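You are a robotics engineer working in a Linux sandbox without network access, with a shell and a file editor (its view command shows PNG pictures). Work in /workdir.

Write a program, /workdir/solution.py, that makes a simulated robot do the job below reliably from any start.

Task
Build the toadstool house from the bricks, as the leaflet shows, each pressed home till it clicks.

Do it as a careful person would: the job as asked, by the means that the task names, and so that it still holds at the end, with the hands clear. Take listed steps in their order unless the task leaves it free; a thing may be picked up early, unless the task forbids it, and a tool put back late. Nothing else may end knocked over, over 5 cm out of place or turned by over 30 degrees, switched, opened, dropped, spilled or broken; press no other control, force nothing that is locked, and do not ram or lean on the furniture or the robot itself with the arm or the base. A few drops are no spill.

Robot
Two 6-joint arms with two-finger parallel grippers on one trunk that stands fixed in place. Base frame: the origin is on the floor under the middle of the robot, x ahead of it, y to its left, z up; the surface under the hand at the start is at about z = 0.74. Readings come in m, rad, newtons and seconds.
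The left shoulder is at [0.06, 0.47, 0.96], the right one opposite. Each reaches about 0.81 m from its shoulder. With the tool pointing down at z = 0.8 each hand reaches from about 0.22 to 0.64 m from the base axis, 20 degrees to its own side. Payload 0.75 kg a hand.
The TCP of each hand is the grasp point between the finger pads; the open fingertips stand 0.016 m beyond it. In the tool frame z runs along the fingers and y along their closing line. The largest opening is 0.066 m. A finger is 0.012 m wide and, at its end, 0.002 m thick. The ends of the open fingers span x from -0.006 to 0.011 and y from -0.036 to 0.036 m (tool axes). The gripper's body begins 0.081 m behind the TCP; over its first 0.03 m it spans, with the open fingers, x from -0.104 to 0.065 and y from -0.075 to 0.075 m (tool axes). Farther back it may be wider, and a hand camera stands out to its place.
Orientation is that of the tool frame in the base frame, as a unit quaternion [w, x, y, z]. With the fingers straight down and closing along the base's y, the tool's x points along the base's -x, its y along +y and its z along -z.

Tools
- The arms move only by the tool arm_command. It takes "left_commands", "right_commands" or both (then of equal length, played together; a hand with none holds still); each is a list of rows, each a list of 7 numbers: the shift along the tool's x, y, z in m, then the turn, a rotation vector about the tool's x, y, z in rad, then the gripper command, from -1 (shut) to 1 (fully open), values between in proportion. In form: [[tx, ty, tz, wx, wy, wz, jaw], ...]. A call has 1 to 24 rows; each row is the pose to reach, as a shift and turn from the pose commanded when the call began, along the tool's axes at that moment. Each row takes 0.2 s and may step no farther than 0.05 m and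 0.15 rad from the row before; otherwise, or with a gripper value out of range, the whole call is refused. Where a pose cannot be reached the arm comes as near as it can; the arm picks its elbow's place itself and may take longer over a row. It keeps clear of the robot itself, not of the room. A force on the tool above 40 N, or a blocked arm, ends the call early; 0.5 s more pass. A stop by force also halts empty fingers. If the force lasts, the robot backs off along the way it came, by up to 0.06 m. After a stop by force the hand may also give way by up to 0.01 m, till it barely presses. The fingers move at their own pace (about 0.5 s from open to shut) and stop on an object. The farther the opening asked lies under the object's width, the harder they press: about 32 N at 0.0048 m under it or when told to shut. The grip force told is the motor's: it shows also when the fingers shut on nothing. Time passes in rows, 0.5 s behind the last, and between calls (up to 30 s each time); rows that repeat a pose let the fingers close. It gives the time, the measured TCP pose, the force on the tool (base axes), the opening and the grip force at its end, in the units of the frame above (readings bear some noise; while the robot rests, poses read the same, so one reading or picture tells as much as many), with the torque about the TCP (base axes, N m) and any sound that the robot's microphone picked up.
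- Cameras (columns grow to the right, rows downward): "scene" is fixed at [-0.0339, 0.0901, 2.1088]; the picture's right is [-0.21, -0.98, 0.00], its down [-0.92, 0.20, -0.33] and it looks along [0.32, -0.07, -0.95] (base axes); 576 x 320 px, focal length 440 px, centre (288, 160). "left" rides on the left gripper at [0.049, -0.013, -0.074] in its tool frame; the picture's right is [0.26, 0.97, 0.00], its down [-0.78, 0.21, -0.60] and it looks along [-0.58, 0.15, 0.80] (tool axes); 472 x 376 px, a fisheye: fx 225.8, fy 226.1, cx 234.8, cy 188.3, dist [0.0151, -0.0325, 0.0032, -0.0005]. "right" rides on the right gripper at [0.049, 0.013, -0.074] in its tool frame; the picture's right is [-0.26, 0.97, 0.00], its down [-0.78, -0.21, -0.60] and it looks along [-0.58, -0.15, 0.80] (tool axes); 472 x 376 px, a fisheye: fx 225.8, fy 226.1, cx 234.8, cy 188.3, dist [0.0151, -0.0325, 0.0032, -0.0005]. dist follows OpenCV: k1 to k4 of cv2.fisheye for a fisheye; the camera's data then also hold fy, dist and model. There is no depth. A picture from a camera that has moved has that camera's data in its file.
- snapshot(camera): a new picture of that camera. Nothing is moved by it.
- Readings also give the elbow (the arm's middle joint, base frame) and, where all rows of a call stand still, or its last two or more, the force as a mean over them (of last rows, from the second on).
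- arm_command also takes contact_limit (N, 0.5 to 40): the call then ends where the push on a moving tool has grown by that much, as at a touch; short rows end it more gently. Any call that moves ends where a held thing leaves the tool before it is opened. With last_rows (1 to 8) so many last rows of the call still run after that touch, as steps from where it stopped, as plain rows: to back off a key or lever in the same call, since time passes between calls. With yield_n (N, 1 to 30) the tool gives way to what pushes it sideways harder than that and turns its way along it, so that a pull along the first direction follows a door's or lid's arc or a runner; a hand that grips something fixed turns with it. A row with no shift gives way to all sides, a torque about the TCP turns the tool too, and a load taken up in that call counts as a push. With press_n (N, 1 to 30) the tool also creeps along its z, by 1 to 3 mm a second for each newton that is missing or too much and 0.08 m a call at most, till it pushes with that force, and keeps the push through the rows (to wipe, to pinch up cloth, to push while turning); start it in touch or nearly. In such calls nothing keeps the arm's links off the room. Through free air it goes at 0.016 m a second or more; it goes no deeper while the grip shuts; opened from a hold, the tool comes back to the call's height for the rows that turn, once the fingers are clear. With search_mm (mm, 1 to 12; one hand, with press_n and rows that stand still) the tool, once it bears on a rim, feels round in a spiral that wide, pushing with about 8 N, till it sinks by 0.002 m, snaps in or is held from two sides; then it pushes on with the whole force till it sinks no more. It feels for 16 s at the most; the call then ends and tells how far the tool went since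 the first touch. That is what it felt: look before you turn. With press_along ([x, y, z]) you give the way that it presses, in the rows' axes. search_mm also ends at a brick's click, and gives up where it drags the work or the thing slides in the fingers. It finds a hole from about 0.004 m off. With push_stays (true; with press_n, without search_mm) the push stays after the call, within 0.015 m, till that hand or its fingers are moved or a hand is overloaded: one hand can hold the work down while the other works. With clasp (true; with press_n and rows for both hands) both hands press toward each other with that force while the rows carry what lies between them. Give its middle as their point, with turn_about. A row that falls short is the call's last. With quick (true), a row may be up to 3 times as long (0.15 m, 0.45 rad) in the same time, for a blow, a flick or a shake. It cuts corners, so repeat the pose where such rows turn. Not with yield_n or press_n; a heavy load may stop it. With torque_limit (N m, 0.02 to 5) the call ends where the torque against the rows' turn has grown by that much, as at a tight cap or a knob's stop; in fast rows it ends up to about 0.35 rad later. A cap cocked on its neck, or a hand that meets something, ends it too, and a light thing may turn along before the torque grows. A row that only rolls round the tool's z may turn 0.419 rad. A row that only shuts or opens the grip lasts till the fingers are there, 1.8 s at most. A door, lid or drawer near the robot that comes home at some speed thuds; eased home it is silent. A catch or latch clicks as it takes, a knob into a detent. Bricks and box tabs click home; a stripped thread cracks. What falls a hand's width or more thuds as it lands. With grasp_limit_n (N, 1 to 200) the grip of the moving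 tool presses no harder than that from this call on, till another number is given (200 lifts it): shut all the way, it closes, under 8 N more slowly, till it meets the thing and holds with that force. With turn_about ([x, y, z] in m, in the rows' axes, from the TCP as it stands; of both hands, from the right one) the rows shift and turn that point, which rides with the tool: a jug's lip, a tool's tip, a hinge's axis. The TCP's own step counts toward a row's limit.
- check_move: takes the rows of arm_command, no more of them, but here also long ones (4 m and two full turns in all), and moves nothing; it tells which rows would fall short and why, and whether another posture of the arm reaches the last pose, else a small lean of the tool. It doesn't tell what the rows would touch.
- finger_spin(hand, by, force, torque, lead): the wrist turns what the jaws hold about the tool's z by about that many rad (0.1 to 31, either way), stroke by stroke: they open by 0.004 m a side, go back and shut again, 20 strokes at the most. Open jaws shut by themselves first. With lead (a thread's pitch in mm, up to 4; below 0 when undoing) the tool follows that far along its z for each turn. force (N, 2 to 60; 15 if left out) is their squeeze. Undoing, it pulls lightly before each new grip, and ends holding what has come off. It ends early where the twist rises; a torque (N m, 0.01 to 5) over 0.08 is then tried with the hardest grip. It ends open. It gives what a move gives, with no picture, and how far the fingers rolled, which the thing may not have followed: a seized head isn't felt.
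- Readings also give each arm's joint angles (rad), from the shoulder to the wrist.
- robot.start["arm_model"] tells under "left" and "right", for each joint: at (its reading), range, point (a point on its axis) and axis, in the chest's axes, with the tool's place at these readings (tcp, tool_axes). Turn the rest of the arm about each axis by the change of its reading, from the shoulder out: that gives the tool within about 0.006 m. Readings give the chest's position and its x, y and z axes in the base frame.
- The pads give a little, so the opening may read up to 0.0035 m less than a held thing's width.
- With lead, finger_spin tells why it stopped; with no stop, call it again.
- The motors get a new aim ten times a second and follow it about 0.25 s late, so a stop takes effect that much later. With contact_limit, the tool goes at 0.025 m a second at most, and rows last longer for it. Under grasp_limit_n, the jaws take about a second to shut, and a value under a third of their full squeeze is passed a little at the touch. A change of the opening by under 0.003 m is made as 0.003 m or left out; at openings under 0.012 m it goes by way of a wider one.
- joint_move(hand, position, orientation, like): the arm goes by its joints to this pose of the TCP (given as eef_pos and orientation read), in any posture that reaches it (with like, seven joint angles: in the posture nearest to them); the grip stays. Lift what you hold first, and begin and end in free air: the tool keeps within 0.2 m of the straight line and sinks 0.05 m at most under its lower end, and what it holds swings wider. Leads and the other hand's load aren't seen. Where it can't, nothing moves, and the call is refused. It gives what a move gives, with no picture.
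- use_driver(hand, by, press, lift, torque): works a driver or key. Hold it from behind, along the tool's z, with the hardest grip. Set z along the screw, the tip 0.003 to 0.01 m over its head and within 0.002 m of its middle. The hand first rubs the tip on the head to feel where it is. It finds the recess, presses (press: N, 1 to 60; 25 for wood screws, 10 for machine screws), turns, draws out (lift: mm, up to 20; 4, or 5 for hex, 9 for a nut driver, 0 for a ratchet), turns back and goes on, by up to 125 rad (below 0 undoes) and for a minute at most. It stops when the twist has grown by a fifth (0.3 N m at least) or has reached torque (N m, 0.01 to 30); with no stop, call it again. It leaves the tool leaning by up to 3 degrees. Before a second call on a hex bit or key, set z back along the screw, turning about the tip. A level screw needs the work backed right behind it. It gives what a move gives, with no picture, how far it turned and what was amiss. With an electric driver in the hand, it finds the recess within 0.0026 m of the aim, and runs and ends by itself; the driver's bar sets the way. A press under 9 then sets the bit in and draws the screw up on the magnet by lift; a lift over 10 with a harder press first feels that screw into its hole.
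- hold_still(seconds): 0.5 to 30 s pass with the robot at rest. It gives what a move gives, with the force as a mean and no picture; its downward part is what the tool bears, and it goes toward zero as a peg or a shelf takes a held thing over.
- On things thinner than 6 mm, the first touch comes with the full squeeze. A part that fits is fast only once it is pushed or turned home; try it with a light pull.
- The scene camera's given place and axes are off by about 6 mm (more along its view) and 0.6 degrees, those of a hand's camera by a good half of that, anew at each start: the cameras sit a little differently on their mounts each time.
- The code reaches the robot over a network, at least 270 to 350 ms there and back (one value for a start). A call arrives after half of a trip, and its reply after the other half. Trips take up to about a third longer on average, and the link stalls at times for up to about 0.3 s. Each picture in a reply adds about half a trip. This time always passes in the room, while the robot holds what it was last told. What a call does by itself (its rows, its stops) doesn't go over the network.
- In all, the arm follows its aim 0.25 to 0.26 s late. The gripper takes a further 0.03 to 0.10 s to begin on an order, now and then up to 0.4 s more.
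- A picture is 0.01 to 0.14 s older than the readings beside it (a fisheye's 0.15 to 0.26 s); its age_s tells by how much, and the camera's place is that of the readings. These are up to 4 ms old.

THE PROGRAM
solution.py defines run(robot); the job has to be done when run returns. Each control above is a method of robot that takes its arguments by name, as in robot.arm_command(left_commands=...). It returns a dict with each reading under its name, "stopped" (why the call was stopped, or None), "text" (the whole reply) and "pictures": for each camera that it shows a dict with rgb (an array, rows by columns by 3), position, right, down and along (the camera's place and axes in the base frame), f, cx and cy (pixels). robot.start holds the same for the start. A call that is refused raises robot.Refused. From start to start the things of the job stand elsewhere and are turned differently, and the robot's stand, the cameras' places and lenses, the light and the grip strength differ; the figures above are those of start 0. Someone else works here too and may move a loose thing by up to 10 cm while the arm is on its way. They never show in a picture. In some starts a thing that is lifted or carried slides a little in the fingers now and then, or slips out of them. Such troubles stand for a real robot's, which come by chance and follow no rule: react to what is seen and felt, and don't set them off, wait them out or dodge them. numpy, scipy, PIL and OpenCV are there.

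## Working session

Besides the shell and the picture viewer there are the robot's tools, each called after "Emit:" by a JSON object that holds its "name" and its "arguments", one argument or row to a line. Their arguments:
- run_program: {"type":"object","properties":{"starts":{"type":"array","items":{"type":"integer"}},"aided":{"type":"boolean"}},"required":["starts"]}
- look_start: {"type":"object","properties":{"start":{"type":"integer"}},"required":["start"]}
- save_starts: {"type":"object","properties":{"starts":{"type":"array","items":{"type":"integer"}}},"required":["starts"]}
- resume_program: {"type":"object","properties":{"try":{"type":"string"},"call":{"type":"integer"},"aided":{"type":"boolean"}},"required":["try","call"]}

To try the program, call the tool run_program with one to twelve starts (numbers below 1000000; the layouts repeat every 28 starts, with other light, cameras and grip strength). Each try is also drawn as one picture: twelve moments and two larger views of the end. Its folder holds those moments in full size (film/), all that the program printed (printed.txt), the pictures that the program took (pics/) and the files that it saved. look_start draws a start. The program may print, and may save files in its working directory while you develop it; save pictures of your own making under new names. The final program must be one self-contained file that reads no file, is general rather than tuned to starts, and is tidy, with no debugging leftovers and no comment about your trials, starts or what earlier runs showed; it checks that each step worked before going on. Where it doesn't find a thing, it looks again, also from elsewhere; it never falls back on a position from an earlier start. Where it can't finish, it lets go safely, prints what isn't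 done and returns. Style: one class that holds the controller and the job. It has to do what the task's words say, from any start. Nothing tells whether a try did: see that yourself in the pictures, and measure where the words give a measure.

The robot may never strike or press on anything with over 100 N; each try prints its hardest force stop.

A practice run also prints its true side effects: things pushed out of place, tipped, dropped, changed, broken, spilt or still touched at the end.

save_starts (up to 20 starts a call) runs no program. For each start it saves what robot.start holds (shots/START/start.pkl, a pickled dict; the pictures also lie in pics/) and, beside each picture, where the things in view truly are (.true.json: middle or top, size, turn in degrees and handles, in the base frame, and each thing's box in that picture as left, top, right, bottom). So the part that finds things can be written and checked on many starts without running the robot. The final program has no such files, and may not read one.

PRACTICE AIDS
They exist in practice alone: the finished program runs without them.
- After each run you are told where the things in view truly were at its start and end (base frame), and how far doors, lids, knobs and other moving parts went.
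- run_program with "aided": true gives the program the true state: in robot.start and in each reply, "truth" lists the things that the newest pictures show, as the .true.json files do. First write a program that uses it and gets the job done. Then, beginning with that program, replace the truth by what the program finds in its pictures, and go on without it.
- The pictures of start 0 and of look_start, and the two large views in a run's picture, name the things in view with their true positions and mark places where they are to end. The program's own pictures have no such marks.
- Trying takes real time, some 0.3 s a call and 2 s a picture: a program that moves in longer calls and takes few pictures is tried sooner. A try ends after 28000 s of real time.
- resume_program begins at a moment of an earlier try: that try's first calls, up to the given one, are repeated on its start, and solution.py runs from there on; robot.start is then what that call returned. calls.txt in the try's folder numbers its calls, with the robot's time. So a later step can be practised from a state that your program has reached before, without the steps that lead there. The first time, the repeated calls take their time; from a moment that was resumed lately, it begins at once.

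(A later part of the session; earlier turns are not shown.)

```bash
cd /workdir; cat src/l_job*
```

```text
    def bricks(self):
        return [thing for thing in self.things if thing is not self.house]

    def steps_left(self):
        return STEPS[len(self.house.parts) - 1:]

    def missing(self):
        """The parts that are still to be built in and whose place isn't known."""
        wanted = list(self.steps_left())
        for brick in self.bricks():
            matches = [index for index, step in enumerate(wanted) if alike(step, brick.parts[0]) and brick.sure]
            wanted = [step for index, step in enumerate(wanted) if index not in matches[:1]]
        return wanted + ([] if self.knows(self.house) else [BASE])

    def scene(self):
        """The fixed camera's view with both arms parked, shifted so that it agrees with the map."""
        for hand in SIDE:
            self.park(hand)
        view = make_view(self.picture("scene"))
        coloured = [thing for thing in self.things if thing.parts[0].colour != "white"]
        if len(coloured) > 2:
            moves = grid(span(0.04, 0.002), span(0.04, 0.002), [0])
            score = sum(colour_score(view, colour_samples(view, thing.parts[:1], self.where(thing), []), self.where(thing), moves)
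                        for thing in coloured)
            view.pose = shift(*-moves[score.argmax()]) @ view.pose
        leaflet = find_leaflet(view)
        if leaflet is None and self.leaflet is None:
            raise RuntimeError("the leaflet isn't in sight")
        if leaflet is not None and len(self.house.parts) == 1:
            self.leaflet, self.ground = leaflet, ground_with(leaflet)
        return view

    def survey(self, near=None):
        """Looks for missing things: where the fixed camera shows something of their colour, then all over."""
        hints = self.unexplained(self.scene(), 9)
        raster = grid(np.arange(0.3, 0.8, 0.11), np.arange(-0.5, 0.6, 0.17), [TABLE])
        raster = [point for point in raster if lookup(self.ground, cell_of(point)) < TABLE + 0.05]
        hints += [Record(colour=None, place=point) for point in raster]
        place, looks = (0.45, 0, TABLE) if near is None else near, {}
        while self.missing():
            colours = {step.colour for step in self.missing()}
            unsure = [brick for brick in self.bricks() if not brick.sure and looks.get(brick.slots[0], 0) < 2]
            hints = [hint for hint in hints if hint.colour is None or hint.colour in colours]
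            if unsure and not any(hint.colour for hint in hints):
                count = looks[unsure[0].slots[0]] = looks.get(unsure[0].slots[0], 0) + 1
                self.scan(self.look_at(self.where(unsure[0])[:3, 3], 0.07, swing=0.8 * (count - 1)), unsure[0])
            elif hints:
                hint = min(hints, key=lambda h: norm(h.place - place) + 0.5 * (h.place[1] * place[1] < 0) + 3 * (h.colour is None)
                           - (h.colour == "green") + 2 * (min(reach_to(hand, h.place) for hand in SIDE) > 0.78 or abs(h.place[1]) > 0.56))
                place, view = hint.place, self.look_at(hint.place)
                self.scan(view)
                hints = [h for h in hints if h is not hint and not (
                    norm(h.place - view.pose[:3, 3]) < NEAR - 0.03 and share_shown(view, [STEPS[5]], on_table(h.place, 0)) > 0.95)]
            else:
                break
        self.spread += [point for kind, frame in self.solids() for point in apply(frame, SHAPES[kind].corners)[:, :2]]
        dbg('MAP', [(t.parts[0].colour[0] + t.parts[0].kind, (self.where(t)[:2, 3] * 1e3).round().astype(int).tolist()) for t in self.things], 'missing', [(p.colour, p.kind) for p in self.missing()])

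    def table(self):
        """The cells that surely lie on the table: those among the things that have been seen on it."""
        cells = np.zeros(self.ground.shape, np.uint8)
        cv2.fillConvexPoly(cells, cv2.convexHull(cell_of(np.array(self.spread)).round().astype(np.int32)), 1)
        return (cells > 0) & (self.ground < TABLE + 0.001)

    # ------------------------------------------------------------ handling

    def park(self, hand):
        if norm(self.tool(hand)[:3, 3] - PARKED[hand][:3, 3]) > 0.06:
            self.travel(hand, PARKED[hand], WIDE)

    def holds(self, hand):
        return self.reading[hand + "_gripper_width"] > 0.02

    def pick(self, hand, brick, grasp):
        """Takes the brick with this grasp, unless a look from near by shows that things have changed."""
        kind, expected = brick.parts[0].kind, self.where(brick)
        self.travel(hand, expected @ grasp @ shift(z=-0.04), WIDE)
        self.scan(self.look(hand), brick)
        change, tool = gap(self.where(brick), expected), self.where(brick) @ grasp
        if not self.knows(brick) or brick.parts[0].kind != kind or norm(change[:2]) > 0.015 or abs(change[5]) > 0.3:
            return False
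        opening = opening_for(hand, tool, self.heights(0.003, brick))
        if not opening:
            return False
        self.move(hand, tool @ shift(z=-0.025), opening=opening)
        self.move(hand, tool, pace=0.012)
        for _ in range(2):
            error = gap(self.tool(hand), tool)
            dbg('pick', kind, opening, error * U)
            if norm(error[:2]) > 0.003 or abs(error[2]) > 0.25 * finger_height(kind) + 0.0005:
                self.move(hand, tool, pace=0.012)
        brick.held, brick.sighted = inverse(grasp), False
        brick.held[[0, 2], 3] = (inverse(self.tool(hand)) @ self.where(brick))[[0, 2], 3]
        self.send(hand, [self.arms[hand].aim], 0)
        if not self.holds(hand):
            self.loosen(brick, 0.01)
            raise RuntimeError("the fingers shut on nothing")
        self.forget(brick)
        self.arms[hand].load = brick
        self.move(hand, shift(z=0.03) @ self.tool(hand), pace=0.015)
        return True

    def let_go(self, hand):
        self.rest(hand)
        self.arms[hand].load = None
        self.rest(hand, 0.0345)
        tool = self.tool(hand)
        self.move(hand, shift(z=0.006) @ tool, pace=0.006)
        self.move(hand, shift(z=0.012) @ tool @ shift(z=-0.03), pace=0.012, opening=0.042)

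    def put_down(self, hand, spot):
        brick = self.arms[hand].load
        self.travel(hand, shift(z=0.012) @ spot @ inverse(brick.held))
        self.move(hand, spot @ inverse(brick.held), pace=0.008, push=1.5)
        self.put(brick, self.tool(hand) @ brick.held, 0.003)
        self.let_go(hand)
        self.things.append(brick)

    def direct_grasp(self, kind, frame, step, heights):
        """A grasp with which the building hand can take a brick from here straight to its step, or None."""
        grasps = twins(kind, np.eye(4)) @ building_grasp(self.hand, self.site, step)[0]
        grasps = sorted(grasps, key=lambda grasp: np.abs(joints_for(self.hand, frame @ grasp)[[3, 5]]).sum())
        openings = [opening_for(self.hand, frame @ grasp, heights) for grasp in grasps]
        return grasps[np.argmax(openings)] if max(openings) else None

    def carries_after(self, brick, spot, heights):
        """How often a brick at this spot must yet be set down before it can be built in."""
        kind = brick.parts[0].kind
        step = next((step for step in self.steps_left() if alike(step, brick.parts[0])), None)
        if step is None or self.direct_grasp(kind, spot, step, heights) is not None:
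            return 0
        for count, hand in enumerate(sorted(SIDE, key=lambda name: name != self.hand), 1):
            if any(ways_to_take(hand, kind, spot, heights)):
                return count
        return np.inf

    def best_spot(self, hand, brick, grasp, reserved):
        """The cost and frame of the best free place where the hand can set the brick down for the building hand."""
        shape, lean = SHAPES[brick.parts[0].kind], np.hypot(*grasp[:2, 2])
        heights, later = self.heights(0.004, brick), height_map(self.ground, self.solids(brick) + reserved, 0.004)
        room = cv2.distanceTransform((later < TABLE + 0.001).astype(np.uint8), cv2.DIST_L2, 3)[::6, ::6] * CELL
        inside = cv2.erode(self.table().astype(np.uint8), np.ones((11, 11), np.uint8))[::6, ::6] > 0
        good = inside & (room > PITCH + 0.012) & (np.abs(reach_to(hand, CELLS[::6, ::6]) - 0.44 - 0.2 * lean) < 0.14)
        places, room = CELLS[::6, ::6][good], room[good] - norm(shape.half)
        costs = (10 * (np.abs(reach_to(self.hand, places) - 0.43) - 0.11).clip(0) + 15 * (0.035 - room).clip(0)
                 + 15 * (0.15 - norm(places - self.site[:2, 3], axis=1)).clip(0)
                 + 0.5 * norm(places - self.where(brick)[:2, 3], axis=1))
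        best = (np.inf, None)
        for _ in range(min(30, len(costs))):
            cost, place = costs.min(), places[costs.argmin()]
            costs[norm(places - place, axis=1) < 0.02] = np.inf
            for swing in (0, 0.5, -0.5, 1.0, -1.0, 1.5):
                spot = on_table(place, heading_to(hand, place) + swing + np.pi - yaw_of(grasp))
                if (cost + 0.1 * abs(swing) < best[0] and lookup(later, cell_of(apply(spot, shape.ring))).max() < TABLE + 0.001
                        and opening_for(hand, spot @ grasp, heights) > 0.04):
                    total = cost + 0.1 * abs(swing) + 1.2 * self.carries_after(brick, spot, later)
                    best = min(best, (total, spot), key=lambda entry: entry[0])
        return best

    def bring(self, brick, reserved=()):
        """Moves a brick toward a free place near the building hand; one that can't be gripped is slid first."""
        plans, heights = [], self.heights(0.004, brick)
        for hand in SIDE:
            grasps = list(ways_to_take(hand, brick.parts[0].kind, self.where(brick), heights))
            grasps.sort(key=lambda grasp: -abs(joints_for(hand, self.where(brick) @ grasp.frame)[5]))
            for grasp in {grasp.lean: grasp for grasp in grasps}.values():
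                cost, spot = self.best_spot(hand, brick, grasp.frame, list(reserved))
                plans.append((cost + 0.6 * grasp.lean + 0.1 * (hand != self.hand), hand, grasp.frame, spot))
        cost, hand, grasp, spot = min(plans, key=lambda plan: plan[0], default=(np.inf,) * 4)
        dbg('BRING', brick.parts[0].colour, brick.parts[0].kind, self.where(brick)[:2, 3] * 1e3, *([hand, round(float(np.arccos(-grasp[2, 2] * 0.99999)), 2), spot[:2, 3] * 1e3, round(cost, 2)] if cost < 99 else ['drag']))
        if cost == np.inf:
            self.drag(brick)
        elif self.pick(hand, brick, grasp):
            self.put_down(hand, spot)

    def sliding_touches(self, hand, thing, goal, point, opening):
        """How the tool stands to the thing while its fingertips slide it to the goal by this point, or None."""
        frames, heights, fingers = between(self.where(thing), goal, 5), self.heights(0.004, thing), hand_points(opening)
        heading, touches = heading_to(hand, frames[2][:3, 3]) - yaw_of(frames[2]), []
        for frame in frames:
            own = height_map(heights, house_solids(frame, thing.parts[1:]), 0.004) if thing.parts[1:] else heights
            touches += [touch for lean in np.arange(0, 0.9, 0.0625) for touch in [grasp_frame(*point, heading, lean)]
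                        if joint_margin(hand, frame @ touch) > 0.05 and clearance(own, hand, frame @ touch, fingers) > 0.002][:1]
        return touches if len(touches) == len(frames) else None

    def slide(self, hand, thing, goal, touches, opening):
        """Rests the fingertips on the thing and draws it over the table to the goal."""
        expected = self.where(thing)
        self.travel(hand, expected @ touches[0] @ shift(z=-0.06), WIDE)
        self.scan(self.look(hand), thing)
        change = gap(self.where(thing), expected)
        if self.knows(thing) and norm(change[:2]) < 0.012 and abs(change[5]) < 0.2:
            way = np.array(between(self.where(thing), goal, len(touches))) @ touches
            self.move(hand, shift(z=0.015) @ way[0], opening=opening)
            self.move(hand, way[0], pace=0.008, push=4)
            dbg('touch', gap(self.tool(hand), way[0]) * U, self.reading[hand + '_wrist_force'])
            self.move(hand, *way[1:], pace=0.01, push=4)
            dbg('slid', gap(self.tool(hand), way[-1]) * U, self.reading[hand + '_wrist_force'])
            self.put(thing, self.tool(hand) @ inverse(touches[-1]), 0.012)
            self.move(hand, shift(z=0.03) @ self.tool(hand), pace=0.015)
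            self.scan(self.look_at(self.where(thing)[:3, 3], 0.13, hand), thing)
            dbg('after', gap(self.where(thing), goal) * U)

    def drag(self, brick):
        """Slides a brick that no hand can grip to the nearest place where one can."""
        start, shape, heights = self.where(brick), SHAPES[brick.parts[0].kind], self.heights(0.004, brick)
        hand, plans = min(SIDE, key=lambda name: reach_to(name, start[:3, 3])), []
        body, table, top = shape.edges[::4, :3], self.table(), np.r_[shape.studs[:, :2].mean(0) / 2, shape.height]
        for length, angle in grid(np.arange(0.03, 0.16, 0.02), np.arange(0, 6.2, np.pi / 8)):
            goal = shift(length * np.cos(angle), length * np.sin(angle)) @ start
            bumps = sum(lookup(heights, cell_of(apply(frame, body))).max() > TABLE + 0.001 for frame in between(start, goal, 7)[1:])
            if lookup(table, cell_of(goal[:3, 3])):
                plans.append((bumps + 5 * length + 25 * max(reach_to(hand, goal[:3, 3]), 0.57), goal))
        for _, goal in sorted(plans, key=lambda plan: plan[0])[:12]:
            touches = self.sliding_touches(hand, brick, goal, top, 0.014)
            if touches:
                dbg('DRAG', hand, start[:2, 3] * 1e3, goal[:2, 3] * 1e3, np.arccos(-touches[0][2, 2] * 0.99999))
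                return self.slide(hand, brick, goal, touches, 0.014)
        raise RuntimeError(f"the {brick.parts[0].colour} {brick.parts[0].kind} can't be reached")

    # ------------------------------------------------------------ the job

    def in_the_way(self, site):
        """The bricks that the base plate would meet on its way to the site."""
        places = np.array([self.where(brick)[:3, 3] for brick in self.bricks()]).reshape(-1, 3)
        sizes = np.array([norm(SHAPES[brick.parts[0].kind].half) for brick in self.bricks()])
        gaps = [norm((np.abs(apply(inverse(frame), places)[:, :2]) - SHAPES["base"].half).clip(0), axis=1)
                for frame in between(self.where(self.house), site, 7)[1:]]
        return [brick for brick, near in zip(self.bricks(), np.min(gaps, 0) < sizes + 0.002) if near]

    def choose_site(self):
        """Chooses the building hand and the base plate's site so that the least has to be carried about."""
        table, here, steps = self.table(), self.where(self.house), self.steps_left()
        places = np.array([self.where(brick)[:2, 3] for brick in self.bricks()]).reshape(-1, 2)
        cells, options = CELLS[::10, ::10][table[::10, ::10]], []
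        fronts = twins("base", here) if len(self.house.parts) == 1 else [here]
        for hand, other in (("left", "right"), ("right", "left")):
            reaches = reach_to(hand, places)
            shared = cells[(reach_to(hand, cells) < 0.56) & (reach_to(other, cells) < 0.68)]
            sites = [on_table(cell, heading_to(hand, cell) - np.pi / 2 + swing)
                     for cell in cells[np.abs(reach_to(hand, cells) - 0.45) < 0.085] for swing in span(0.75, 0.25)]
            for site in sites + fronts:
                stays, place = any(site is front for front in fronts), site[:2, 3]
                swing = np.arccos(np.sin(heading_to(hand, place) - yaw_of(site)))
                if swing < 0.9 and (stays or lookup(table, cell_of(apply(site, SHAPES["base"].corners))).all()):
                    front = min(fronts, key=lambda frame: norm(gap(site, frame)))
                    handover = (norm(shared - place, axis=1) > 0.14).sum() > 3
                    cost = ((reaches > 0.57).sum() + (reaches > 0.68).sum() * (not handover)
                            + 0.3 * (norm(places - place, axis=1) < 0.12).sum() + 15 * max(reach_to(hand, place) - 0.49, 0)
                            + 5 * norm(place - here[:2, 3]) + 0.5 * abs(gap(site, front)[5]) + 2 * (not stays) + swing ** 2)
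                    if not stays:
                        cost += 1.5 * len(self.in_the_way(site @ inverse(front) @ here))
                    options.append((cost, hand, site, front, stays))
        for cost, hand, site, front, stays in sorted(options, key=lambda option: option[0]):
            if can_build(hand, site, steps, self.ground, 0.1 if stays else 0.19) and reach_to(hand, here[:3, 3]) < 0.72:
                self.hand, self.site = hand, site
                if front is not fronts[0]:
                    self.state[self.house.slots[2]] += np.pi
                dbg('SITE', hand, show(here), show(site), round(cost, 1), stays)
                return stays
        raise RuntimeError("there is no place to build")

    def site_house(self):
        """Slides the base plate to where one hand can do all the steps, with the bricks cleared from its way."""
        for _ in range(6):
            if self.choose_site():
                return
            reserved = [("base", frame) for frame in between(self.where(self.house), self.site, 8)]
            for brick in self.in_the_way(self.site):
                self.bring(brick, reserved + house_solids(self.site, STEPS))
            points = sorted(grid(span(0.03, 0.03), span(0.03, 0.03), [PLATE_H]), key=norm)
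            touches = next(filter(None, (self.sliding_touches(self.hand, self.house, self.site, point, 0.045) for point in points)), None)
            if touches and not self.in_the_way(self.site):
                self.slide(self.hand, self.house, self.site, touches, 0.045)
            if self.missing():
                self.survey()
        raise RuntimeError("the base plate can't be brought within reach")

    def sight(self, hand, brick):
        """Sees how the brick sits in the fingers and where the house stands."""
        view, tool = self.look(hand), self.tool(hand)
        spread, shifts = np.array([0.003, 0.001, 0.003, 0.02, 0.1, 0.02]), grid(span(0.008, 0.004), [0], span(0.008, 0.004))
        steady, fit = (locate(view, brick.parts, [tool @ brick.held], spread * share, masked=False) for share in (0.015, 1))
        if fit.match < 0.55:
            guesses = [tool @ shift(*move) @ pose(rot_y(tilt)) @ brick.held for move in shifts for tilt in (0, -0.2, 0.2)]
            fit = locate(view, brick.parts, guesses, spread, masked=False)
        dbg('held', gap(inverse(tool) @ fit.pose, brick.held) * U, 'match %.2f col %.2f' % (fit.match, fit.colour), 'steady %.2f' % steady.match)
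        if brick.sighted and steady.match > fit.match - 0.06:
            fit = steady
        if fit.match < 0.35 or not self.holds(hand):
            raise RuntimeError("the brick isn't seen in the fingers")
        brick.held, brick.sighted = inverse(tool) @ fit.pose, True
        self.loosen(self.house, 0.001)
        if not self.track(view, self.house):
            self.forget(self.house)
            raise RuntimeError("the house isn't where it was")

    def slot(self, step, height=0.0, aside=0.0):
        return self.where(self.house) @ step.pose @ shift(aside, 0, height)

    def push_home(self, hand, held, step, pushes):
        """Presses ever harder till the frame held clicks into the step's slot; gives up where it stays up or slips."""
        for push in pushes:
            self.clicked = False
            went = self.press(hand, push)
            height = gap(self.tool(hand) @ held, self.slot(step))[2]
            dbg('press', push, gap(inverse(self.slot(step)) @ self.tool(hand) @ held, np.eye(4)) * U * 10, self.reading[hand + '_wrist_force'])
            if self.clicked and (height < 0.0015 or not went):
                return True
            if not went or not -0.0018 < height < 0.0032:
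                break
        return False

    def fit_on(self, hand, brick, step):
        """Sets the brick onto its studs, presses it and lets it go; tells whether it has clicked home."""
        def height():
            return gap(self.tool(hand) @ brick.held, self.slot(step))[2]

        aside = 0.0025 * any(p.kind != "round" and abs(gap(p.pose, step.pose)[2]) < 0.001 and norm(gap(p.pose, step.pose)[:2]) < 0.001
                             + SHAPES[p.kind].half[0] + SHAPES[step.kind].half[0] for p in self.house.parts)
        self.travel(hand, self.slot(step, 0.032, aside) @ inverse(brick.held))
        self.sight(hand, brick)
        way = [self.slot(step, 0.028, aside), self.slot(step, 0.012, aside), self.slot(step, 0.0075)]
        self.move(hand, *way @ inverse(brick.held), pace=0.01)
        for attempt in range(8):
            self.sight(hand, brick)
            self.settle(hand, brick.held, self.slot(step, 0.004))
            self.clicked = False
            self.lower(hand, height() - 0.004, 7)
            dbg('TRY', attempt, gap(inverse(self.slot(step)) @ self.tool(hand) @ brick.held, np.eye(4)) * U * 10, self.reading[hand + '_wrist_force'])
            pushes = (13, 19, 23) if step.pose[2, 3] < BRICK_H else (13, 19, 25, 31, 35)
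            home = (self.clicked and height() < 0.0015) or self.push_home(hand, brick.held, step, pushes)
            self.loosen(self.house, 0.003)
            if not home and height() < 0.0032:
                self.rest(hand)
                self.sight(hand, brick)
                dbg('sunk', gap(inverse(self.slot(step)) @ self.tool(hand) @ brick.held, np.eye(4)) * U * 10)
            if home or height() < 0.0032:
                self.house.parts = self.house.parts + [step]
                self.let_go(hand)
                return home
            self.rest(hand)
            self.move(hand, shift(z=0.0085 - height()) @ self.tool(hand), pace=0.006)
        raise RuntimeError("the brick doesn't find its studs")

    def thumb(self, hand, step):
        """Presses a brick that sits on its studs home with the fingertips."""
        grasp, shape = building_grasp(hand, self.where(self.house), step)[0], SHAPES[step.kind]
        touch = shift(0.7 * shape.studs[:, 0].mean(), 0, shape.height + STUD_H - finger_height(step.kind)) @ grasp
        for _ in range(3):
            self.travel(hand, self.slot(step, 0.035) @ touch, WIDE)
            self.loosen(self.house, 0.002)
            if not self.track(self.look(hand), self.house):
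                raise RuntimeError("the house isn't where it was")
            self.move(hand, self.slot(step, 0.02) @ touch, opening=0.014)
            self.move(hand, self.slot(step, 0.007) @ touch, pace=0.008)
            self.settle(hand, inverse(touch), self.slot(step, 0.002), 0.0007)
            self.lower(hand, gap(self.tool(hand), self.slot(step, 0.002) @ touch)[2], 7)
            home = self.push_home(hand, inverse(touch) @ shift(z=-0.001), step, (20, 28, 34, 39, 46))
            self.rest(hand)
            self.move(hand, self.slot(step, 0.035) @ touch, pace=0.012)
            if not self.arms[hand].anchored:
                self.anchor(hand)
            if home:
                return
        raise RuntimeError("the brick doesn't click home")

    def add_brick(self, step):
        """Does one step of the leaflet."""
        for _ in range(8):
            if self.missing():
                self.survey()
            if not self.knows(self.house) or not any(alike(step, brick.parts[0]) for brick in self.bricks()):
                raise RuntimeError("the base plate or the brick isn't found")
            if self.hand is None or not can_build(self.hand, self.where(self.house), self.steps_left(), self.ground, 0.02):
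                self.site_house()
            self.site = self.where(self.house)
            fitting = sorted((brick for brick in self.bricks() if alike(step, brick.parts[0])),
                             key=lambda brick: norm(gap(self.where(brick), self.site)[:2]) + reach_to(self.hand, self.where(brick)[:3, 3]).clip(0.57))
            grasps = [self.direct_grasp(step.kind, self.where(brick), step, self.heights(0.004, brick)) for brick in fitting]
            brick, grasp = next(((b, g) for b, g in zip(fitting, grasps) if g is not None), (fitting[0], None))
            grown = height_map(self.ground, house_solids(self.site, self.house.parts + [step]), 0.008)
            trapped = [other for other in self.bricks() if other is not brick and not any(
                any(ways_to_take(hand, other.parts[0].kind, self.where(other), grown)) for hand in SIDE)]
            if trapped:
                self.bring(trapped[0], house_solids(self.site, STEPS))
            elif grasp is None:
                self.bring(brick)
            elif self.pick(self.hand, brick, grasp):
                brick.held = min((brick.held @ twin for twin in twins(step.kind, np.eye(4))), key=lambda held: norm(gap(held, inverse(building_grasp(self.hand, self.site, step)[0]))))
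                if not self.fit_on(self.hand, brick, step):
                    dbg('THUMB')
                    self.thumb(self.hand, step)
                elif not self.arms[self.hand].anchored:
                    self.anchor(self.hand)
                return

    def recover(self):
        """Frees both hands after a mishap; a brick that is still held is set down."""
        for hand, arm in self.arms.items():
            if arm.load and not self.holds(hand):
                arm.load = None
            if self.tool(hand)[2, 3] < TABLE + 0.2:
                self.rest(hand, None if arm.load else 0.044)
                self.move(hand, shift(z=0.035) @ self.tool(hand), pace=0.012)
            if not arm.anchored:
                self.anchor(hand)
            if arm.load:
                spot = self.best_spot(hand, arm.load, inverse(arm.load.held), house_solids(self.site, STEPS))[1]
                self.put_down(hand, spot)

    def prepare(self):
        for hand, arm in self.arms.items():
            arm.mount = camera_mount(self.robot.start["pictures"][hand], reading_pose(self.robot.start, hand))
            self.anchor(hand)
        self.survey()
        self.scene()

    def build(self):
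        mishaps = 0
        while self.steps_left() and mishaps < 4:
            step = self.steps_left()[0]
            dbg('STEP', len(self.house.parts), step.colour, step.kind, self.reading['time_s'], ckpt(self))
            try:
                self.add_brick(step)
            except RuntimeError as mishap:
                print(f"At the {step.colour} {step.kind}: {mishap}")
                dbg('MISHAP', mishap)
                self.recover()
            mishaps = mishaps + 1 if any(step is left for left in self.steps_left()) else 0
        for hand in SIDE:
            self.park(hand)
        print("Not built in: " + ", ".join(f"{s.colour} {s.kind}" for s in self.steps_left()) if self.steps_left() else "The house is built.")
```

```bash
cd /workdir; cat dev/dbg.py dev/main.py dev/lib.py dev/tr.sh dev/tries.py; ls runs runs/015 | head -60
```

```text
import pickle,time,base64,zlib,traceback
np.set_printoptions(precision=1,suppress=True,linewidth=220)
U=np.array([1e3]*3+[57.3]*3); LOG=[]; TXT=open('trace.txt','w'); NCALL=[0]; RESUME=None
def dbg(*a): print('%d|'%NCALL[0],*a,file=TXT,flush=True)
def show(M): return str(M[:3,3]*1e3)+' '+str(np.degrees(turn_of(M)))
def ckpt(b):
    open('ck_%d.bin'%NCALL[0],'wb').write(zlib.compress(pickle.dumps({k:v for k,v in vars(b).items() if k not in('robot','reading')}))); return ''
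class Spy:
    def __init__(s,r): s.r=r; s.start=r.start; s.Refused=r.Refused; s.truth=r.start.get('truth')
    def __getattr__(s,name):
        def f(**k):
            r=getattr(s.r,name)(**k); NCALL[0]+=1
            if r.get('truth'): s.truth=r['truth']
            if r['stopped'] or r.get('heard'): dbg('**',name,r['stopped'],r.get('heard'))
            if r.get('heard') not in (None,'click'): dbg('TEXT',[l for l in r['text'].split('\n') if not l.startswith(('left_','right_','chest'))])
            return r
        return f


def run(robot):
    b=Builder(Spy(robot))
    if RESUME:
        NCALL[0]=RESUME[0]; vars(b).update(pickle.loads(zlib.decompress(base64.b64decode(RESUME[1]))))
    else:
        b.prepare()
    b.build()
import os,glob,pickle,json,time,sys
open('/tmp/all_%d.py'%os.getpid(),'w').write(_s:=''.join(open(_f).read() for _f in sorted(glob.glob('/workdir/src/[a-z]_*.py')))); exec(compile(_s,'/tmp/all_%d.py'%os.getpid(),'exec'))
np.set_printoptions(precision=1,suppress=True,linewidth=200)
def overlay(view,items,z=2,box=None,text=''):
    im=cv2.resize(view.lens['rgb'][:,:,::-1],None,fx=z,fy=z,interpolation=cv2.INTER_CUBIC).copy()
    for it in items:
        parts,frame=it[:2]; others=it[2] if len(it)>2 else (); masked=it[3] if len(it)>3 else True
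        e=visible_edges(view,parts,frame,others,masked)
        if len(e)==0: continue
        P,uv,n=across(view,frame,e); off,tr=edge_offsets(view,uv,n,e[:,6],1.5)
        for q,o,t in zip(uv,off,tr):
            q=((q+0.5)*z-0.5).round().astype(int); cv2.circle(im,tuple(map(int,q)),1 if z>2 else 0,(255,255,0) if abs(o)<0.8 and t>0.3 else (255,0,255),-1)
    if box is not None: im=im[max(0,int(box[1]))*z:int(box[3])*z,max(0,int(box[0]))*z:int(box[2])*z].copy()
    if text: cv2.putText(im,text,(2,12),0,0.42,(0,0,0),3); cv2.putText(im,text,(2,12),0,0.42,(0,255,255),1)
    return im
def sheet(ims,f,cols=4):
    h=max(i.shape[0] for i in ims); w=max(i.shape[1] for i in ims); W=np.zeros((h*((len(ims)+cols-1)//cols),w*cols,3),np.uint8)
    for k,i in enumerate(ims): W[k//cols*h:k//cols*h+i.shape[0],k%cols*w:k%cols*w+i.shape[1]]=i
    cv2.imwrite(f,W)
def show(M): return str(M[:3,3]*1e3)+' '+str(np.degrees(turn_of(M)))
KIND={'base plate':'base','two-by-two brick':'2x2','two-by-four brick':'2x4','building plate':'flat','sloped':'slope','arch':'arch','round':'round','leaflet':'leaflet'}
def kind_of(t): return t['name'].split()[0],[v for k,v in KIND.items() if k in t['name']][0]
import zlib
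from PIL import Image
def load_pic(path):
    d=json.load(open(path[:-4]+'.json')); d['rgb']=np.array(Image.open(path).convert('RGB')); return d
def load_ck(run,call): return Record(**pickle.loads(zlib.decompress(open(f'/workdir/runs/{run}/ck_{call}.bin','rb').read())))
def pics_of(run):
    snaps=[int(l.split()[0]) for l in open(f'/workdir/runs/{run}/calls.txt') if 'snapshot' in l]
    pics=[p for p in sorted(glob.glob(f'/workdir/runs/{run}/pics/*.png'),key=lambda p:int(p.split('/')[-1].split('_')[0])) if not p.split('/')[-1].startswith('000_')]
    return dict(zip(snaps,pics))
def cks(run): return sorted(int(f.split('_')[-1][:-4]) for f in glob.glob(f'/workdir/runs/{run}/ck_*'))
#!/bin/sh
# tr.sh run from to [exclude]
awk -F'|' -v a=$2 -v b=$3 '$1>=a && $1<=b' /workdir/runs/$1/trace.txt | grep -v "${4:-fuse\|settle\|examine\| pick }" | cut -c1-${W:-150}
import sys,re,glob,numpy as np
def nums(s): return [np.array(m.replace(',',' ').split(),float) for m in re.findall(r'\[([-\d\., e]+)\]',s)]
rows=[]
for f in sorted(sum((glob.glob(f'runs/{p}*/trace.txt') for p in sys.argv[2:]),[])):
    n=0;cur=None;out=[]
    for l in open(f):
        w=l.split()
        if w[1]=='STEP': step=' '.join(w[2:5]); n=0
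        if w[1]=='held': n=0
        if w[1]=='settle': n+=1; last=nums(l)
        if w[1]=='TRY':
            cur=dict(run=f.split('/')[1],call=w[0],step=step,att=int(w[2]),n=n,last=last,e=nums(l)[0]/10,F=nums(l)[1][2],z=[],click=None); rows.append(cur)
        if w[1]=='press' and cur: cur['z'].append(round(nums(l)[0][2]/10,1))
        if w[1]=='**' and 'click' in l and cur and int(w[0][:-1])-int(cur['call'][:-1])<7 and cur['click'] is None: cur['click']=len(cur['z'])
np.set_printoptions(precision=1,suppress=True)
for r in rows:
    if sys.argv[1]=='all' or (sys.argv[1]=='bad' and r['click'] is None): print(r['run'][4:],r['call'],r['step'],r['att'],'n',r['n'],r['last'][0][:2],'->',r['e'],r['F'],r['z'],r['click'])
d=np.array([np.hypot(*r['e'][:2]) for r in rows]); ok=np.array([r['click'] is not None for r in rows])
for a,b in zip([0,.3,.5,.7,.9,1.2,1.6],[.3,.5,.7,.9,1.2,1.6,9]): m=(d>=a)&(d<b); print(a,b,m.sum(),ok[m].sum())
print('first try ok',np.mean([r['click'] is not None for r in rows if r['att']==0]).round(2),'settles',np.bincount([r['n'] for r in rows]))
runs:
003_start14
004_start0
005_start0
006_start14
007_start16
008_start16
009_start16
010_start16
010_start19
010_start22
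011_start22
013_start1
013_start11
013_start12
013_start18
013_start20
013_start24
013_start3
013_start7
014_start20
014_start3
015_start1
015_start11
015_start12
015_start20
015_start22
015_start24
015_start3
015_start7ls: cannot access 'runs/015': No such file or directory
```

```bash
cd /workdir; python dev/tries.py all 015_start20 015_start11 015_start12 | cut -c1-170
```

```text
start11 63| 1 white 2x2 0 n 3 [-0.2  0.2] -> [ 0.2 -1.1  3.  -0.2 -0.1  0. ] 9.9 [np.float64(-0.1)] 0
start11 99| 2 white 2x2 0 n 7 [-0.2  0.2] -> [-0.4  0.2  2.8  0.6 -0.1  0.1] 9.8 [np.float64(0.5), np.float64(0.3), np.float64(0.2), np.float64(-0.6), np.float64(-0.6), n
start11 160| 3 yellow 2x2 0 n 3 [ 0.1 -0.4] -> [ 0.6 -0.7  2.9 -0.4 -0.1 -0.3] 10.6 [np.float64(-0.1)] 0
start11 194| 4 yellow 2x2 0 n 4 [-0.3 -0. ] -> [-0.6  0.8  3.5  0.4  0.2 -0. ] 9.2 [np.float64(3.3)] None
start11 201| 4 yellow 2x2 1 n 3 [-0.1  0.3] -> [-0.6  1.4  3.7  0.7 -1.   0.3] 8.4 [np.float64(3.6)] None
start11 207| 4 yellow 2x2 2 n 2 [-0.1 -0.1] -> [ 0.1  0.4  2.3  0.3 -1.2  0.6] 8.3 [np.float64(-0.2), np.float64(-0.3), np.float64(-1.2)] 2
start11 251| 5 white arch 0 n 8 [-0.6 -0.1] -> [-0.8  0.7  4.6  0.3  0.3 -0.2] 11.8 [np.float64(0.6), np.float64(0.4)] 1
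start11 272| 6 red 2x4 0 n 5 [-0.2 -0. ] -> [ 0.2 -0.2  3.6  0.2 -0.5 -0. ] 8.9 [np.float64(-0.1)] 0
start11 325| 7 red 2x4 0 n 8 [0.2 0.3] -> [-1.7 -0.   3.2  0.1  0.5 -0.1] 6.7 [np.float64(2.5), np.float64(-0.3)] 1
start11 364| 8 white 2x2 0 n 6 [ 0.1 -0.2] -> [ 0.2 -0.4  3.2  0.1 -0.1 -0.1] 7.3 [np.float64(0.2)] 0
start11 389| 9 red 2x2 0 n 8 [-0.5  1.5] -> [-0.9  0.8  2.7  0.4  0.7 -0.2] 8.8 [np.float64(-0.6)] 0
start11 413| 10 red slope 0 n 7 [-0.2  0.1] -> [ 0.4 -0.8  2.7  0.3 -3.8 -0.2] 8.3 [np.float64(-0.3)] 0
start11 437| 11 red slope 0 n 7 [ 0.3 -0.1] -> [ 0.1  0.5  4.2  0.1 -4.7 -0.1] 12.1 [np.float64(4.0)] None
start11 447| 11 red slope 1 n 6 [ 0.1 -0.3] -> [-0.3  0.1  2.7 -0.5 -4.  -0.2] 8.5 [np.float64(0.1), np.float64(-0.2)] 1
start11 472| 12 red 2x2 0 n 8 [-0.2 -0.1] -> [-0.3  0.   3.4  0.  -0.   0.1] 8.8 [np.float64(3.3)] 1
start12 95| 1 white 2x2 0 n 2 [ 0.2 -0. ] -> [-0.  -1.1  3.9 -0.7  0.2 -0.1] 7.6 [np.float64(3.7)] None
start12 102| 1 white 2x2 1 n 3 [-0.3  0. ] -> [ 0.5 -0.9  4.  -0.6 -0.  -0.3] 9.1 [np.float64(3.8)] None
start12 107| 1 white 2x2 2 n 1 [ 0.1 -0.4] -> [ 0.   0.4  3.8 -0.2  0.1 -0.5] 8.4 [np.float64(-0.3), np.float64(-0.8)] 1
start12 141| 2 white 2x2 0 n 2 [0.1 0.2] -> [ 0.   1.   4.1  0.4 -0.1 -0.3] 12.4 [np.float64(3.9)] None
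start12 146| 2 white 2x2 1 n 1 [0.1 0. ] -> [-0.2 -0.3  2.9  0.3  0.2 -0.5] 7.7 [np.float64(-0.2)] 0
start12 170| 3 yellow 2x2 0 n 8 [-0.9  0.1] -> [-0.6  0.5  4.  -0.3  0.5 -0.1] 11.0 [np.float64(3.5)] None
start12 183| 3 yellow 2x2 1 n 8 [-0.6  0.2] -> [ 0.1 -0.4  2.7 -0.9 -0.1 -0.1] 7.9 [np.float64(0.6), np.float64(-0.1), np.float64(-0.6)] 2
start12 218| 4 yellow 2x2 0 n 3 [-0.2 -0.2] -> [-0.1  0.4  3.1  0.3  0.  -0.4] 6.1 [np.float64(-0.4)] 0
start12 252| 5 white arch 0 n 4 [ 0.1 -0.4] -> [-0.4  0.2  3.5  0.2  0.5 -0.2] 5.7 [np.float64(2.3), np.float64(0.0)] 1
start12 282| 6 red 2x4 0 n 2 [0.2 0.1] -> [-0.4  0.1  3.3  0.3  0.  -0.4] 7.1 [np.float64(2.8), np.float64(-0.1)] 1
start12 316| 7 red 2x4 0 n 4 [0.2 0. ] -> [ 0.1  0.2  3.   0.2  0.  -0.1] 7.6 [np.float64(2.5), np.float64(0.0), np.float64(-0.6)] 2
start12 350| 8 white 2x2 0 n 2 [ 0. -0.] -> [ 0.  -0.   2.9 -0.1  0.  -0.2] 7.3 [np.float64(-0.1)] 0
start12 375| 9 red 2x2 0 n 8 [-0.2  0. ] -> [-0.3 -0.5  2.7 -0.3  0.2 -0.2] 7.6 [np.float64(-0.3), np.float64(-0.9)] 1
start12 396| 10 red slope 0 n 3 [ 0.1 -0. ] -> [ 0.  -0.2  3.4  0.4 -3.5  0.2] 6.7 [np.float64(0.6), np.float64(-0.2)] 1
start12 428| 11 red slope 0 n 2 [0.4 0.1] -> [ 0.3  0.2  3.6 -0.2 -3.8  0. ] 5.6 [np.float64(0.6)] 0
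start12 465| 12 red 2x2 0 n 8 [0.8 0.9] -> [-0.7  0.2  3.7 -0.2 -0.   0. ] 7.7 [np.float64(3.6)] None
start12 471| 12 red 2x2 1 n 2 [ 0.1 -0.1] -> [ 0.1 -0.1  2.6 -0.6  0.3 -0.1] 6.2 [np.float64(-0.7)] 0
start12 503| 13 red slope 0 n 3 [-0.1 -0.2] -> [ 0.4 -1.2  4.8 -0.  -3.3 -0.1] 6.8 [np.float64(4.6)] None
start12 516| 13 red slope 1 n 8 [-0.3  1.1] -> [ 0.5  0.3  4.4  0.7 -3.2 -0.4] 10.7 [np.float64(4.3)] None
start12 526| 13 red slope 2 n 6 [ 0.3 -0. ] -> [-0.2 -0.4  4.3  0.8 -2.4 -0.5] 9.3 [np.float64(4.2)] None
start12 539| 13 red slope 3 n 8 [ 0.3 -0.8] -> [-0.2 -1.   4.1  1.4 -2.5 -0.2] 7.6 [np.float64(4.0)] 1
start20 93| 1 white 2x2 0 n 8 [-0.4  0.3] -> [-0.3 -1.2  3.9 -0.4  0.2  0.3] 9.4 [np.float64(3.8)] None
start20 106| 1 white 2x2 1 n 8 [-0.4  0.3] -> [-0.5 -1.2  4.  -0.4  0.7  0.3] 9.5 [np.float64(3.9)] None
start20 119| 1 white 2x2 2 n 8 [-1.5  0.5] -> [-0.1 -3.   4.7 -0.7  4.6  0.4] 10.4 [np.float64(4.5)] None
start20 129| 1 white 2x2 3 n 6 [ 0.3 -0.1] -> [0.3 0.2 3.2 0.1 0.7 0.2] 7.6 [np.float64(2.1), np.float64(-0.2), np.float64(-0.7)] 2
start20 164| 2 white 2x2 0 n 3 [-0.4 -0.1] -> [ 0.1  1.2  4.2  0.3 -0.2  0.1] 10.0 [np.float64(4.0)] None
start20 177| 2 white 2x2 1 n 8 [-0.4 -0.9] -> [-0.   0.2  3.5  0.2 -0.2  0.2] 5.1 [np.float64(2.6), np.float64(-0.1)] 1
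start20 202| 3 yellow 2x2 0 n 8 [-0.9  0.8] -> [-0.7 -1.4  4.2 -0.2  1.1 -0.1] 7.4 [np.float64(3.8)] None
start20 211| 3 yellow 2x2 1 n 5 [ 0.3 -0.2] -> [-0.1 -0.3  3.   0.2  1.  -0.5] 6.5 [np.float64(2.2), np.float64(-0.3)] 1
start20 242| 4 yellow 2x2 0 n 2 [0.2 0. ] -> [0.5 0.8 3.8 0.5 0.2 0.1] 8.8 [np.float64(3.7)] None
start20 254| 4 yellow 2x2 1 n 8 [ 0.3 -0.1] -> [-0.1 -0.5  2.6 -0.5  0.3 -0.3] 4.9 [np.float64(1.7), np.float64(-0.8)] 1
start20 290| 5 white arch 0 n 6 [-0.2 -0.1] -> [ 0.   0.5  4.   0.5 -0.7  0.1] 5.9 [np.float64(2.4), np.float64(0.1)] 1
start20 325| 6 red 2x4 0 n 7 [-0.2 -0.1] -> [ 0.3  0.1  3.1 -0.3 -0.  -0.3] 6.2 [np.float64(2.6), np.float64(1.9), np.float64(-0.6), np.float64(-1.3)] 3
start20 366| 7 red 2x4 0 n 8 [0.1 0.3] -> [ 0.2  0.6  3.4  0.3 -0.2  0.1] 6.3 [np.float64(3.0), np.float64(2.3), np.float64(-0.2)] 2
start20 402| 8 white 2x2 0 n 5 [-0.2  0.2] -> [-0.1 -1.   3.9 -0.2  0.2  0.3] 8.9 [np.float64(3.8)] None
start20 412| 8 white 2x2 1 n 6 [ 0.2 -0.2] -> [ 0.1 -0.3  3.4  0.3  0.9 -0.1] 5.0 [np.float64(2.4), np.float64(0.1), np.float64(-0.7)] 2
start20 433| 9 red 2x2 0 n 2 [ 0.2 -0.1] -> [ 0.   0.3  3.  -0.2  0.   0.1] 4.6 [np.float64(1.0), np.float64(-0.5)] 1
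start20 459| 10 red slope 0 n 8 [-0.8  0.3] -> [-0.1 -0.7  3.6 -0.3 -3.1 -0.2] 5.6 [np.float64(2.4), np.float64(0.6), np.float64(-0.1)] 2
start20 497| 11 red slope 0 n 6 [ 0.1 -0.2] -> [-0.   0.5  5.3  0.1 -0.  -0.1] 10.6 [np.float64(5.2)] None
start20 505| 11 red slope 1 n 4 [0.1 0.3] -> [ 0.6  0.9  5.1 -0.4 -0.4 -0.2] 8.2 [np.float64(4.9)] None
start20 516| 11 red slope 2 n 8 [-0.   0.4] -> [ 0.4  0.2  3.9 -0.9 -0.7  0.5] 6.7 [np.float64(1.2), np.float64(0.2)] 1
start20 537| 12 red 2x2 0 n 4 [0.1 0.3] -> [ 0.5  1.   3.7  0.5 -0.1 -0.1] 7.0 [np.float64(3.5)] None
start20 544| 12 red 2x2 1 n 3 [-0.   0.3] -> [ 0.3 -0.1  2.5 -0.1 -0.2 -0.2] 5.3 [np.float64(0.8), np.float64(-0.9)] 1
start20 579| 13 red slope 0 n 5 [-0.3 -0.1] -> [ 0.2 -0.6  3.8  0.  -3.2 -0.3] 6.0 [np.float64(2.2), np.float64(0.3)] 1
start20 602| 14 white slope 0 n 5 [ 0.3 -0.1] -> [ 0.2  0.5  3.4  0.1 -0.2  0.1] 5.4 [np.float64(2.1), np.float64(0.4)] 1
start20 623| 15 red flat 0 n 2 [0.3 0.2] -> [ 0.3  0.1  3.1  0.1  0.  -0.1] 5.5 [np.float64(2.7), np.float64(2.5), np.float64(-0.6)] 2
start20 648| 16 orange round 0 n 6 [ 0.1 -0.2] -> [ 0.2  0.8  3.3 -0.5 -0.6 -0.3] 3.7 [np.float64(1.5), np.float64(-0.6), np.float64(-1.4)] 2
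start20 668| 17 blue round 0 n 2 [-0.1 -0.2] -> [ 0.1 -0.8  3.1  0.1 -0.3  0.4] 5.5 [np.float64(0.9), np.float64(-0.9)] 1
0 0.3 8 8
0.3 0.5 20 18
0.5 0.7 9 6
0.7 0.9 5 4
0.9 1.2 14 5
1.2 1.6 5 0
1.6 9 2 1
first try ok 0.67 settles [ 0  2 11  9  5  5  8  4 19]
```

```bash
cd /workdir; grep -n "STEP" runs/015_start20/trace.txt | head -20; W=170 dev/tr.sh 015_start20 330 375 'fuse\|examine'; head -c 1500 runs/015_start20/calls.txt
```

```text
83:63| STEP 1 white 2x2 110.2 
148:136| STEP 2 white 2x2 209.7 
186:183| STEP 3 yellow 2x2 286.8 
218:217| STEP 4 yellow 2x2 333.1 
253:260| STEP 5 white arch 404.5 
279:296| STEP 6 red 2x4 470.4 
306:333| STEP 7 red 2x4 531.2 
332:373| STEP 8 white 2x2 602.4 
368:419| STEP 9 red 2x2 679.6 
383:439| STEP 10 red slope 714.5 
406:466| STEP 11 red slope 755.9 
450:522| STEP 12 red 2x2 849.3 
475:550| STEP 13 red slope 894.9 
497:585| STEP 14 white slope 961.0 
516:608| STEP 15 red flat 1003.5 
533:630| STEP 16 orange round 1042.1 
554:655| STEP 17 blue round 1084.0 
333| STEP 7 red 2x4 531.2 
333| BRING red 2x4 [ 646.9 -314.9] right 0.2 [300.  40.] 0.49
338| pick 2x4 0.048 [ 1.3 -0.1  0.5  0.4 -0.4 -0.1]
338| pick 2x4 0.048 [ 1.3 -0.1  0.5  0.4 -0.4 -0.1]
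351| pick 2x4 0.048 [ 0.9  0.5  1.1 -0.3 -0.3 -0.1]
351| pick 2x4 0.048 [ 0.9  0.5  1.1 -0.3 -0.3 -0.1]
356| held [ 0.3  0.  -0.7  0.5  0.2 -0. ] match 0.75 col 0.94 steady 0.57
358| held [ 0.1 -0.1 -0.1  0.4 -0.1  0.1] match 0.72 col 0.79 steady 0.70
358| settle [ 1.3 -0.9  0.  -0.3 -0.5 -0.1] [0.  1.6 0.1] [ 1.8 -1.1  3.6 -0.2 -7.5  5.4]
359| settle [-0.4 -0.3 -0.  -0.   0.1  0. ] [0.5 0.1 0. ] [ 0.1 -8.1 -8.  -2.6 -0.5 -1.3]
360| settle [-1.1  0.2  0.   0.1  0.4  0. ] [0.4 1.  0. ] [ 0.2 -8.3 -4.8 -3.6  2.6  0.2]
361| settle [-0.9  0.2  0.   0.1  0.4  0. ] [0.4 0.8 0. ] [-0.1 -8.3 -5.  -5.   6.7 -0.7]
362| settle [-0.8  0.1  0.   0.1  0.3  0. ] [0.4 0.7 0. ] [-0.1 -8.3 -4.6 -6.8  7.6 -0.7]
363| settle [ 1.4  0.5  0.   0.2 -0.2 -0.3] [1.2 0.9 0. ] [-0.3 -8.1 -5.2  0.3  3.  -0.8]
364| settle [ 0.8  0.3  0.   0.1 -0.  -0.1] [0.7 0.5 0. ] [ 0.2 -8.3 -4.1  4.1 -9.  -0.7]
365| settle [ 0.1  0.3  0.   0.2  0.1 -0.2] [0.3 0.1 0.1] [-0.8 -7.7 -3.7  4.6 -6.7 -0.6]
366| TRY 0 [ 2.3  5.5 33.8  2.9 -1.6  1.3] [-2.1, 1.7, 6.3]
367| press 13 [ 1.8  4.2 29.6  3.  -1.7  0.9] [1.3, -2.4, 14.7]
368| press 19 [ 3.3  4.6 23.1  4.3 -2.3  0.8] [2.3, -1.1, 17.8]
369| ** arm_command None click
369| press 25 [ 2.9  0.1 -2.3  3.9 -2.4  1.2] [9.0, -4.9, 26.8]
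373| STEP 8 white 2x2 602.4 
373| BRING white 2x2 [ 436.1 -320.7] right 0.0 [300.   4.] 0.28
1 1.0 s joint_move
2 2.1 s joint_move
3 3.9 s arm_command
4 8.0 s arm_command
5 8.3 s snapshot
6 11.8 s arm_command
7 12.1 s snapshot
8 16.8 s arm_command
9 17.1 s snapshot
10 19.7 s arm_command
11 20.0 s snapshot
12 22.2 s arm_command
13 22.5 s snapshot
14 26.1 s arm_command
15 26.4 s snapshot
16 29.6 s arm_command
17 29.9 s snapshot
18 32.6 s arm_command
19 32.9 s snapshot
20 36.1 s arm_command
21 36.4 s snapshot
22 41.2 s arm_command
23 45.1 s arm_command
24 45.5 s snapshot
25 50.2 s arm_command
26 50.5 s snapshot
27 54.0 s arm_command
28 54.4 s snapshot
29 57.1 s arm_command
30 57.3 s snapshot
31 59.9 s arm_command
32 60.2 s snapshot
33 62.8 s arm_command
34 63.1 s snapshot
35 66.0 s arm_command
36 66.3 s snapshot
37 70.0 s arm_command
38 70.3 s snapshot
39 72.9 s arm_command
40 73.2 s snapshot
41 75.5 s arm_command
42 75.8 s snapshot
43 78.6 s arm_command
44 78.9 s snapshot
45 81.1 s arm_command
46 81.3 s snapshot
47 85.6 s arm_command
48 89.3 s arm_command
49 89.6 s snapshot
50 91.8 s arm_command
51 92.1 s snapshot
52 94.3 s arm_command
53 94.6 s snapshot
54 97.3 s arm_command
55 97.6 s snapshot
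56 100.0 s arm_command
57 100.3 s snapshot
58 102.8 s arm_command
59 103.1 s snapshot
60 107.0 s arm_command
61 107.3 s snapshot
62 110.2 s arm_command
63 110.4 s snapshot
64 117.2 s arm_command
65 117.5 s snapshot
66 119.8 s arm_command
67 121.7 s arm_command
68 122.9 s arm_command
69 124.5 s arm_command
70 126.7 s arm_command
71 128.3 s arm_command
72 129.8 s arm_command
73 13
```

```bash
cd /workdir; W=190 dev/tr.sh 015_start11 470 480 'settle\|examine'; echo; W=190 dev/tr.sh 015_start12 537 546 'settle\|examine'; echo; W=190 dev/tr.sh 015_start11 97 135 'settle\|examine\|fuse'; grep -c "pop" runs/015_*/trace.txt; grep -h "TEXT" runs/015_*/trace.txt | cut -c1-300 | head -8
```

```text
472| TRY 0 [-3.2  0.  33.6  0.2 -0.2  1.4] [-3.6, 3.7, 8.8]
473| press 13 [-1.3  0.9 32.7  1.7 -5.1  0.7] [6.2, -2.3, 18.7]
476| held [-0.  -0.  -0.  -0.1  0.1  0. ] match 0.75 col 0.79 steady 0.74
476| fuse green base [-1.7  2.4  4.5  0.3  0.3 -0.1] chi 74.4 match 0.69 col 0.97 n 679
476| MISHAP the house isn't where it was
478| ** arm_command stopped in row 16 (left hand): the force on the tool passed its limit at 55 N (the readings are from after the stop); the commanded pose is now the measured one click, po
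478| TEXT ['time_s: 820.4', "left joints allow a turn about the tool's z of: [2.443, -3.491]", 'heard: click, pop, click, pop, pop, click, click', 'stops so far: 4, the hardest at 55 N', 'st

539| TRY 3 [ -2.  -10.2  41.4  14.4 -25.4  -1.9] [-7.9, 5.3, 7.6]
540| press 13 [ -0.9  -9.7  40.1  15.  -30.   -4.7] [-3.1, 0.1, 15.6]
543| held [ 0.6  0.1  0.7  0.   2.5 -0. ] match 0.64 col 0.65 steady 0.61
543| fuse green base [-1.2 -1.9  6.2  0.1  0.4 -0.5] chi 121.8 match 0.72 col 0.96 n 864
543| MISHAP the house isn't where it was
545| ** arm_command stopped in row 9 (left hand): the force on the tool passed its limit at 49 N (the readings are from after the stop); the commanded pose is now the measured one click, pop
545| TEXT ['time_s: 963.2', "left joints allow a turn about the tool's z of: [3.491, -2.443]", 'heard: click, pop, pop', 'stops so far: 1, the hardest at 49 N', 'stopped in row 9 (left hand)

99| TRY 0 [-4.3  1.6 27.8  6.3 -1.1  1.1] [-7.6, 7.6, 9.8]
100| press 13 [ 0.3 -0.4  4.6  6.6 -2.7  2.1] [9.1, -8.5, 16.3]
101| press 19 [ 0.1  1.7  3.1  9.1 -4.3  3. ] [7.5, -7.5, 24.5]
102| press 23 [  1.2   1.3   2.4  11.1 -10.5   3.3] [8.2, -6.8, 25.7]
103| ** arm_command None click
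104| held [ 0.1 -0.1 -0.   0.3  0.6  0.1] match 0.84 col 0.87 steady 0.83
104| sunk [ 2.9  1.   2.5 11.4 -9.9  3.7]
105| ** arm_command None click
107| THUMB
114| press 20 [-1.7  5.5 -6.   0.8 -4.4 -1.3] [6.9, -4.3, 25.9]
115| press 28 [  3.2   4.4  -6.3   3.  -11.4   0.2] [9.4, -5.3, 32.6]
116| ** arm_command stopped in row 3 (left hand): the force on the tool passed its limit at 41 N (the readings are from after the stop); the commanded pose is now the measured one None
116| press 34 [  4.4   1.4  -2.7   4.7 -15.4   3. ] [-3.7, 3.9, -0.3]
129| press 20 [-4.5 13.9 -4.5  7.6 -0.   2.5] [8.8, -6.5, 26.2]
130| press 28 [-2.2 14.8 -4.9 11.8 -7.2  6.2] [9.8, -5.2, 32.7]
131| ** arm_command stopped in row 3 (left hand): the force on the tool passed its limit at 41 N (the readings are from after the stop); the commanded pose is now the measured one None
131| press 34 [  0.4  12.9   0.6  13.5 -12.7   8.4] [-3.3, 3.0, 0.7]
runs/015_start1/trace.txt:0
runs/015_start11/trace.txt:2
runs/015_start12/trace.txt:2
runs/015_start20/trace.txt:4
runs/015_start22/trace.txt:0
runs/015_start24/trace.txt:2
runs/015_start3/trace.txt:0
runs/015_start7/trace.txt:0
478| TEXT ['time_s: 820.4', "left joints allow a turn about the tool's z of: [2.443, -3.491]", 'heard: click, pop, click, pop, pop, click, click', 'stops so far: 4, the hardest at 55 N', 'stopped in row 16 (left hand): the force on the tool passed its limit at 55 N (the readings are from after the s
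545| TEXT ['time_s: 963.2', "left joints allow a turn about the tool's z of: [3.491, -2.443]", 'heard: click, pop, pop', 'stops so far: 1, the hardest at 49 N', 'stopped in row 9 (left hand): the force on the tool passed its limit at 49 N (the readings are from after the stop); the commanded pose is
626| TEXT ['time_s: 1035.7', "left joints allow a turn about the tool's z of: [1.571, -4.363]", 'heard: click, pop, pop']
669| TEXT ['time_s: 1107.7', "left joints allow a turn about the tool's z of: [2.443, -0.873]", 'heard: pop']
266| TEXT ['time_s: 497.7', "left joints allow a turn about the tool's z of: [4.538, -1.396]", 'heard: pop']
```

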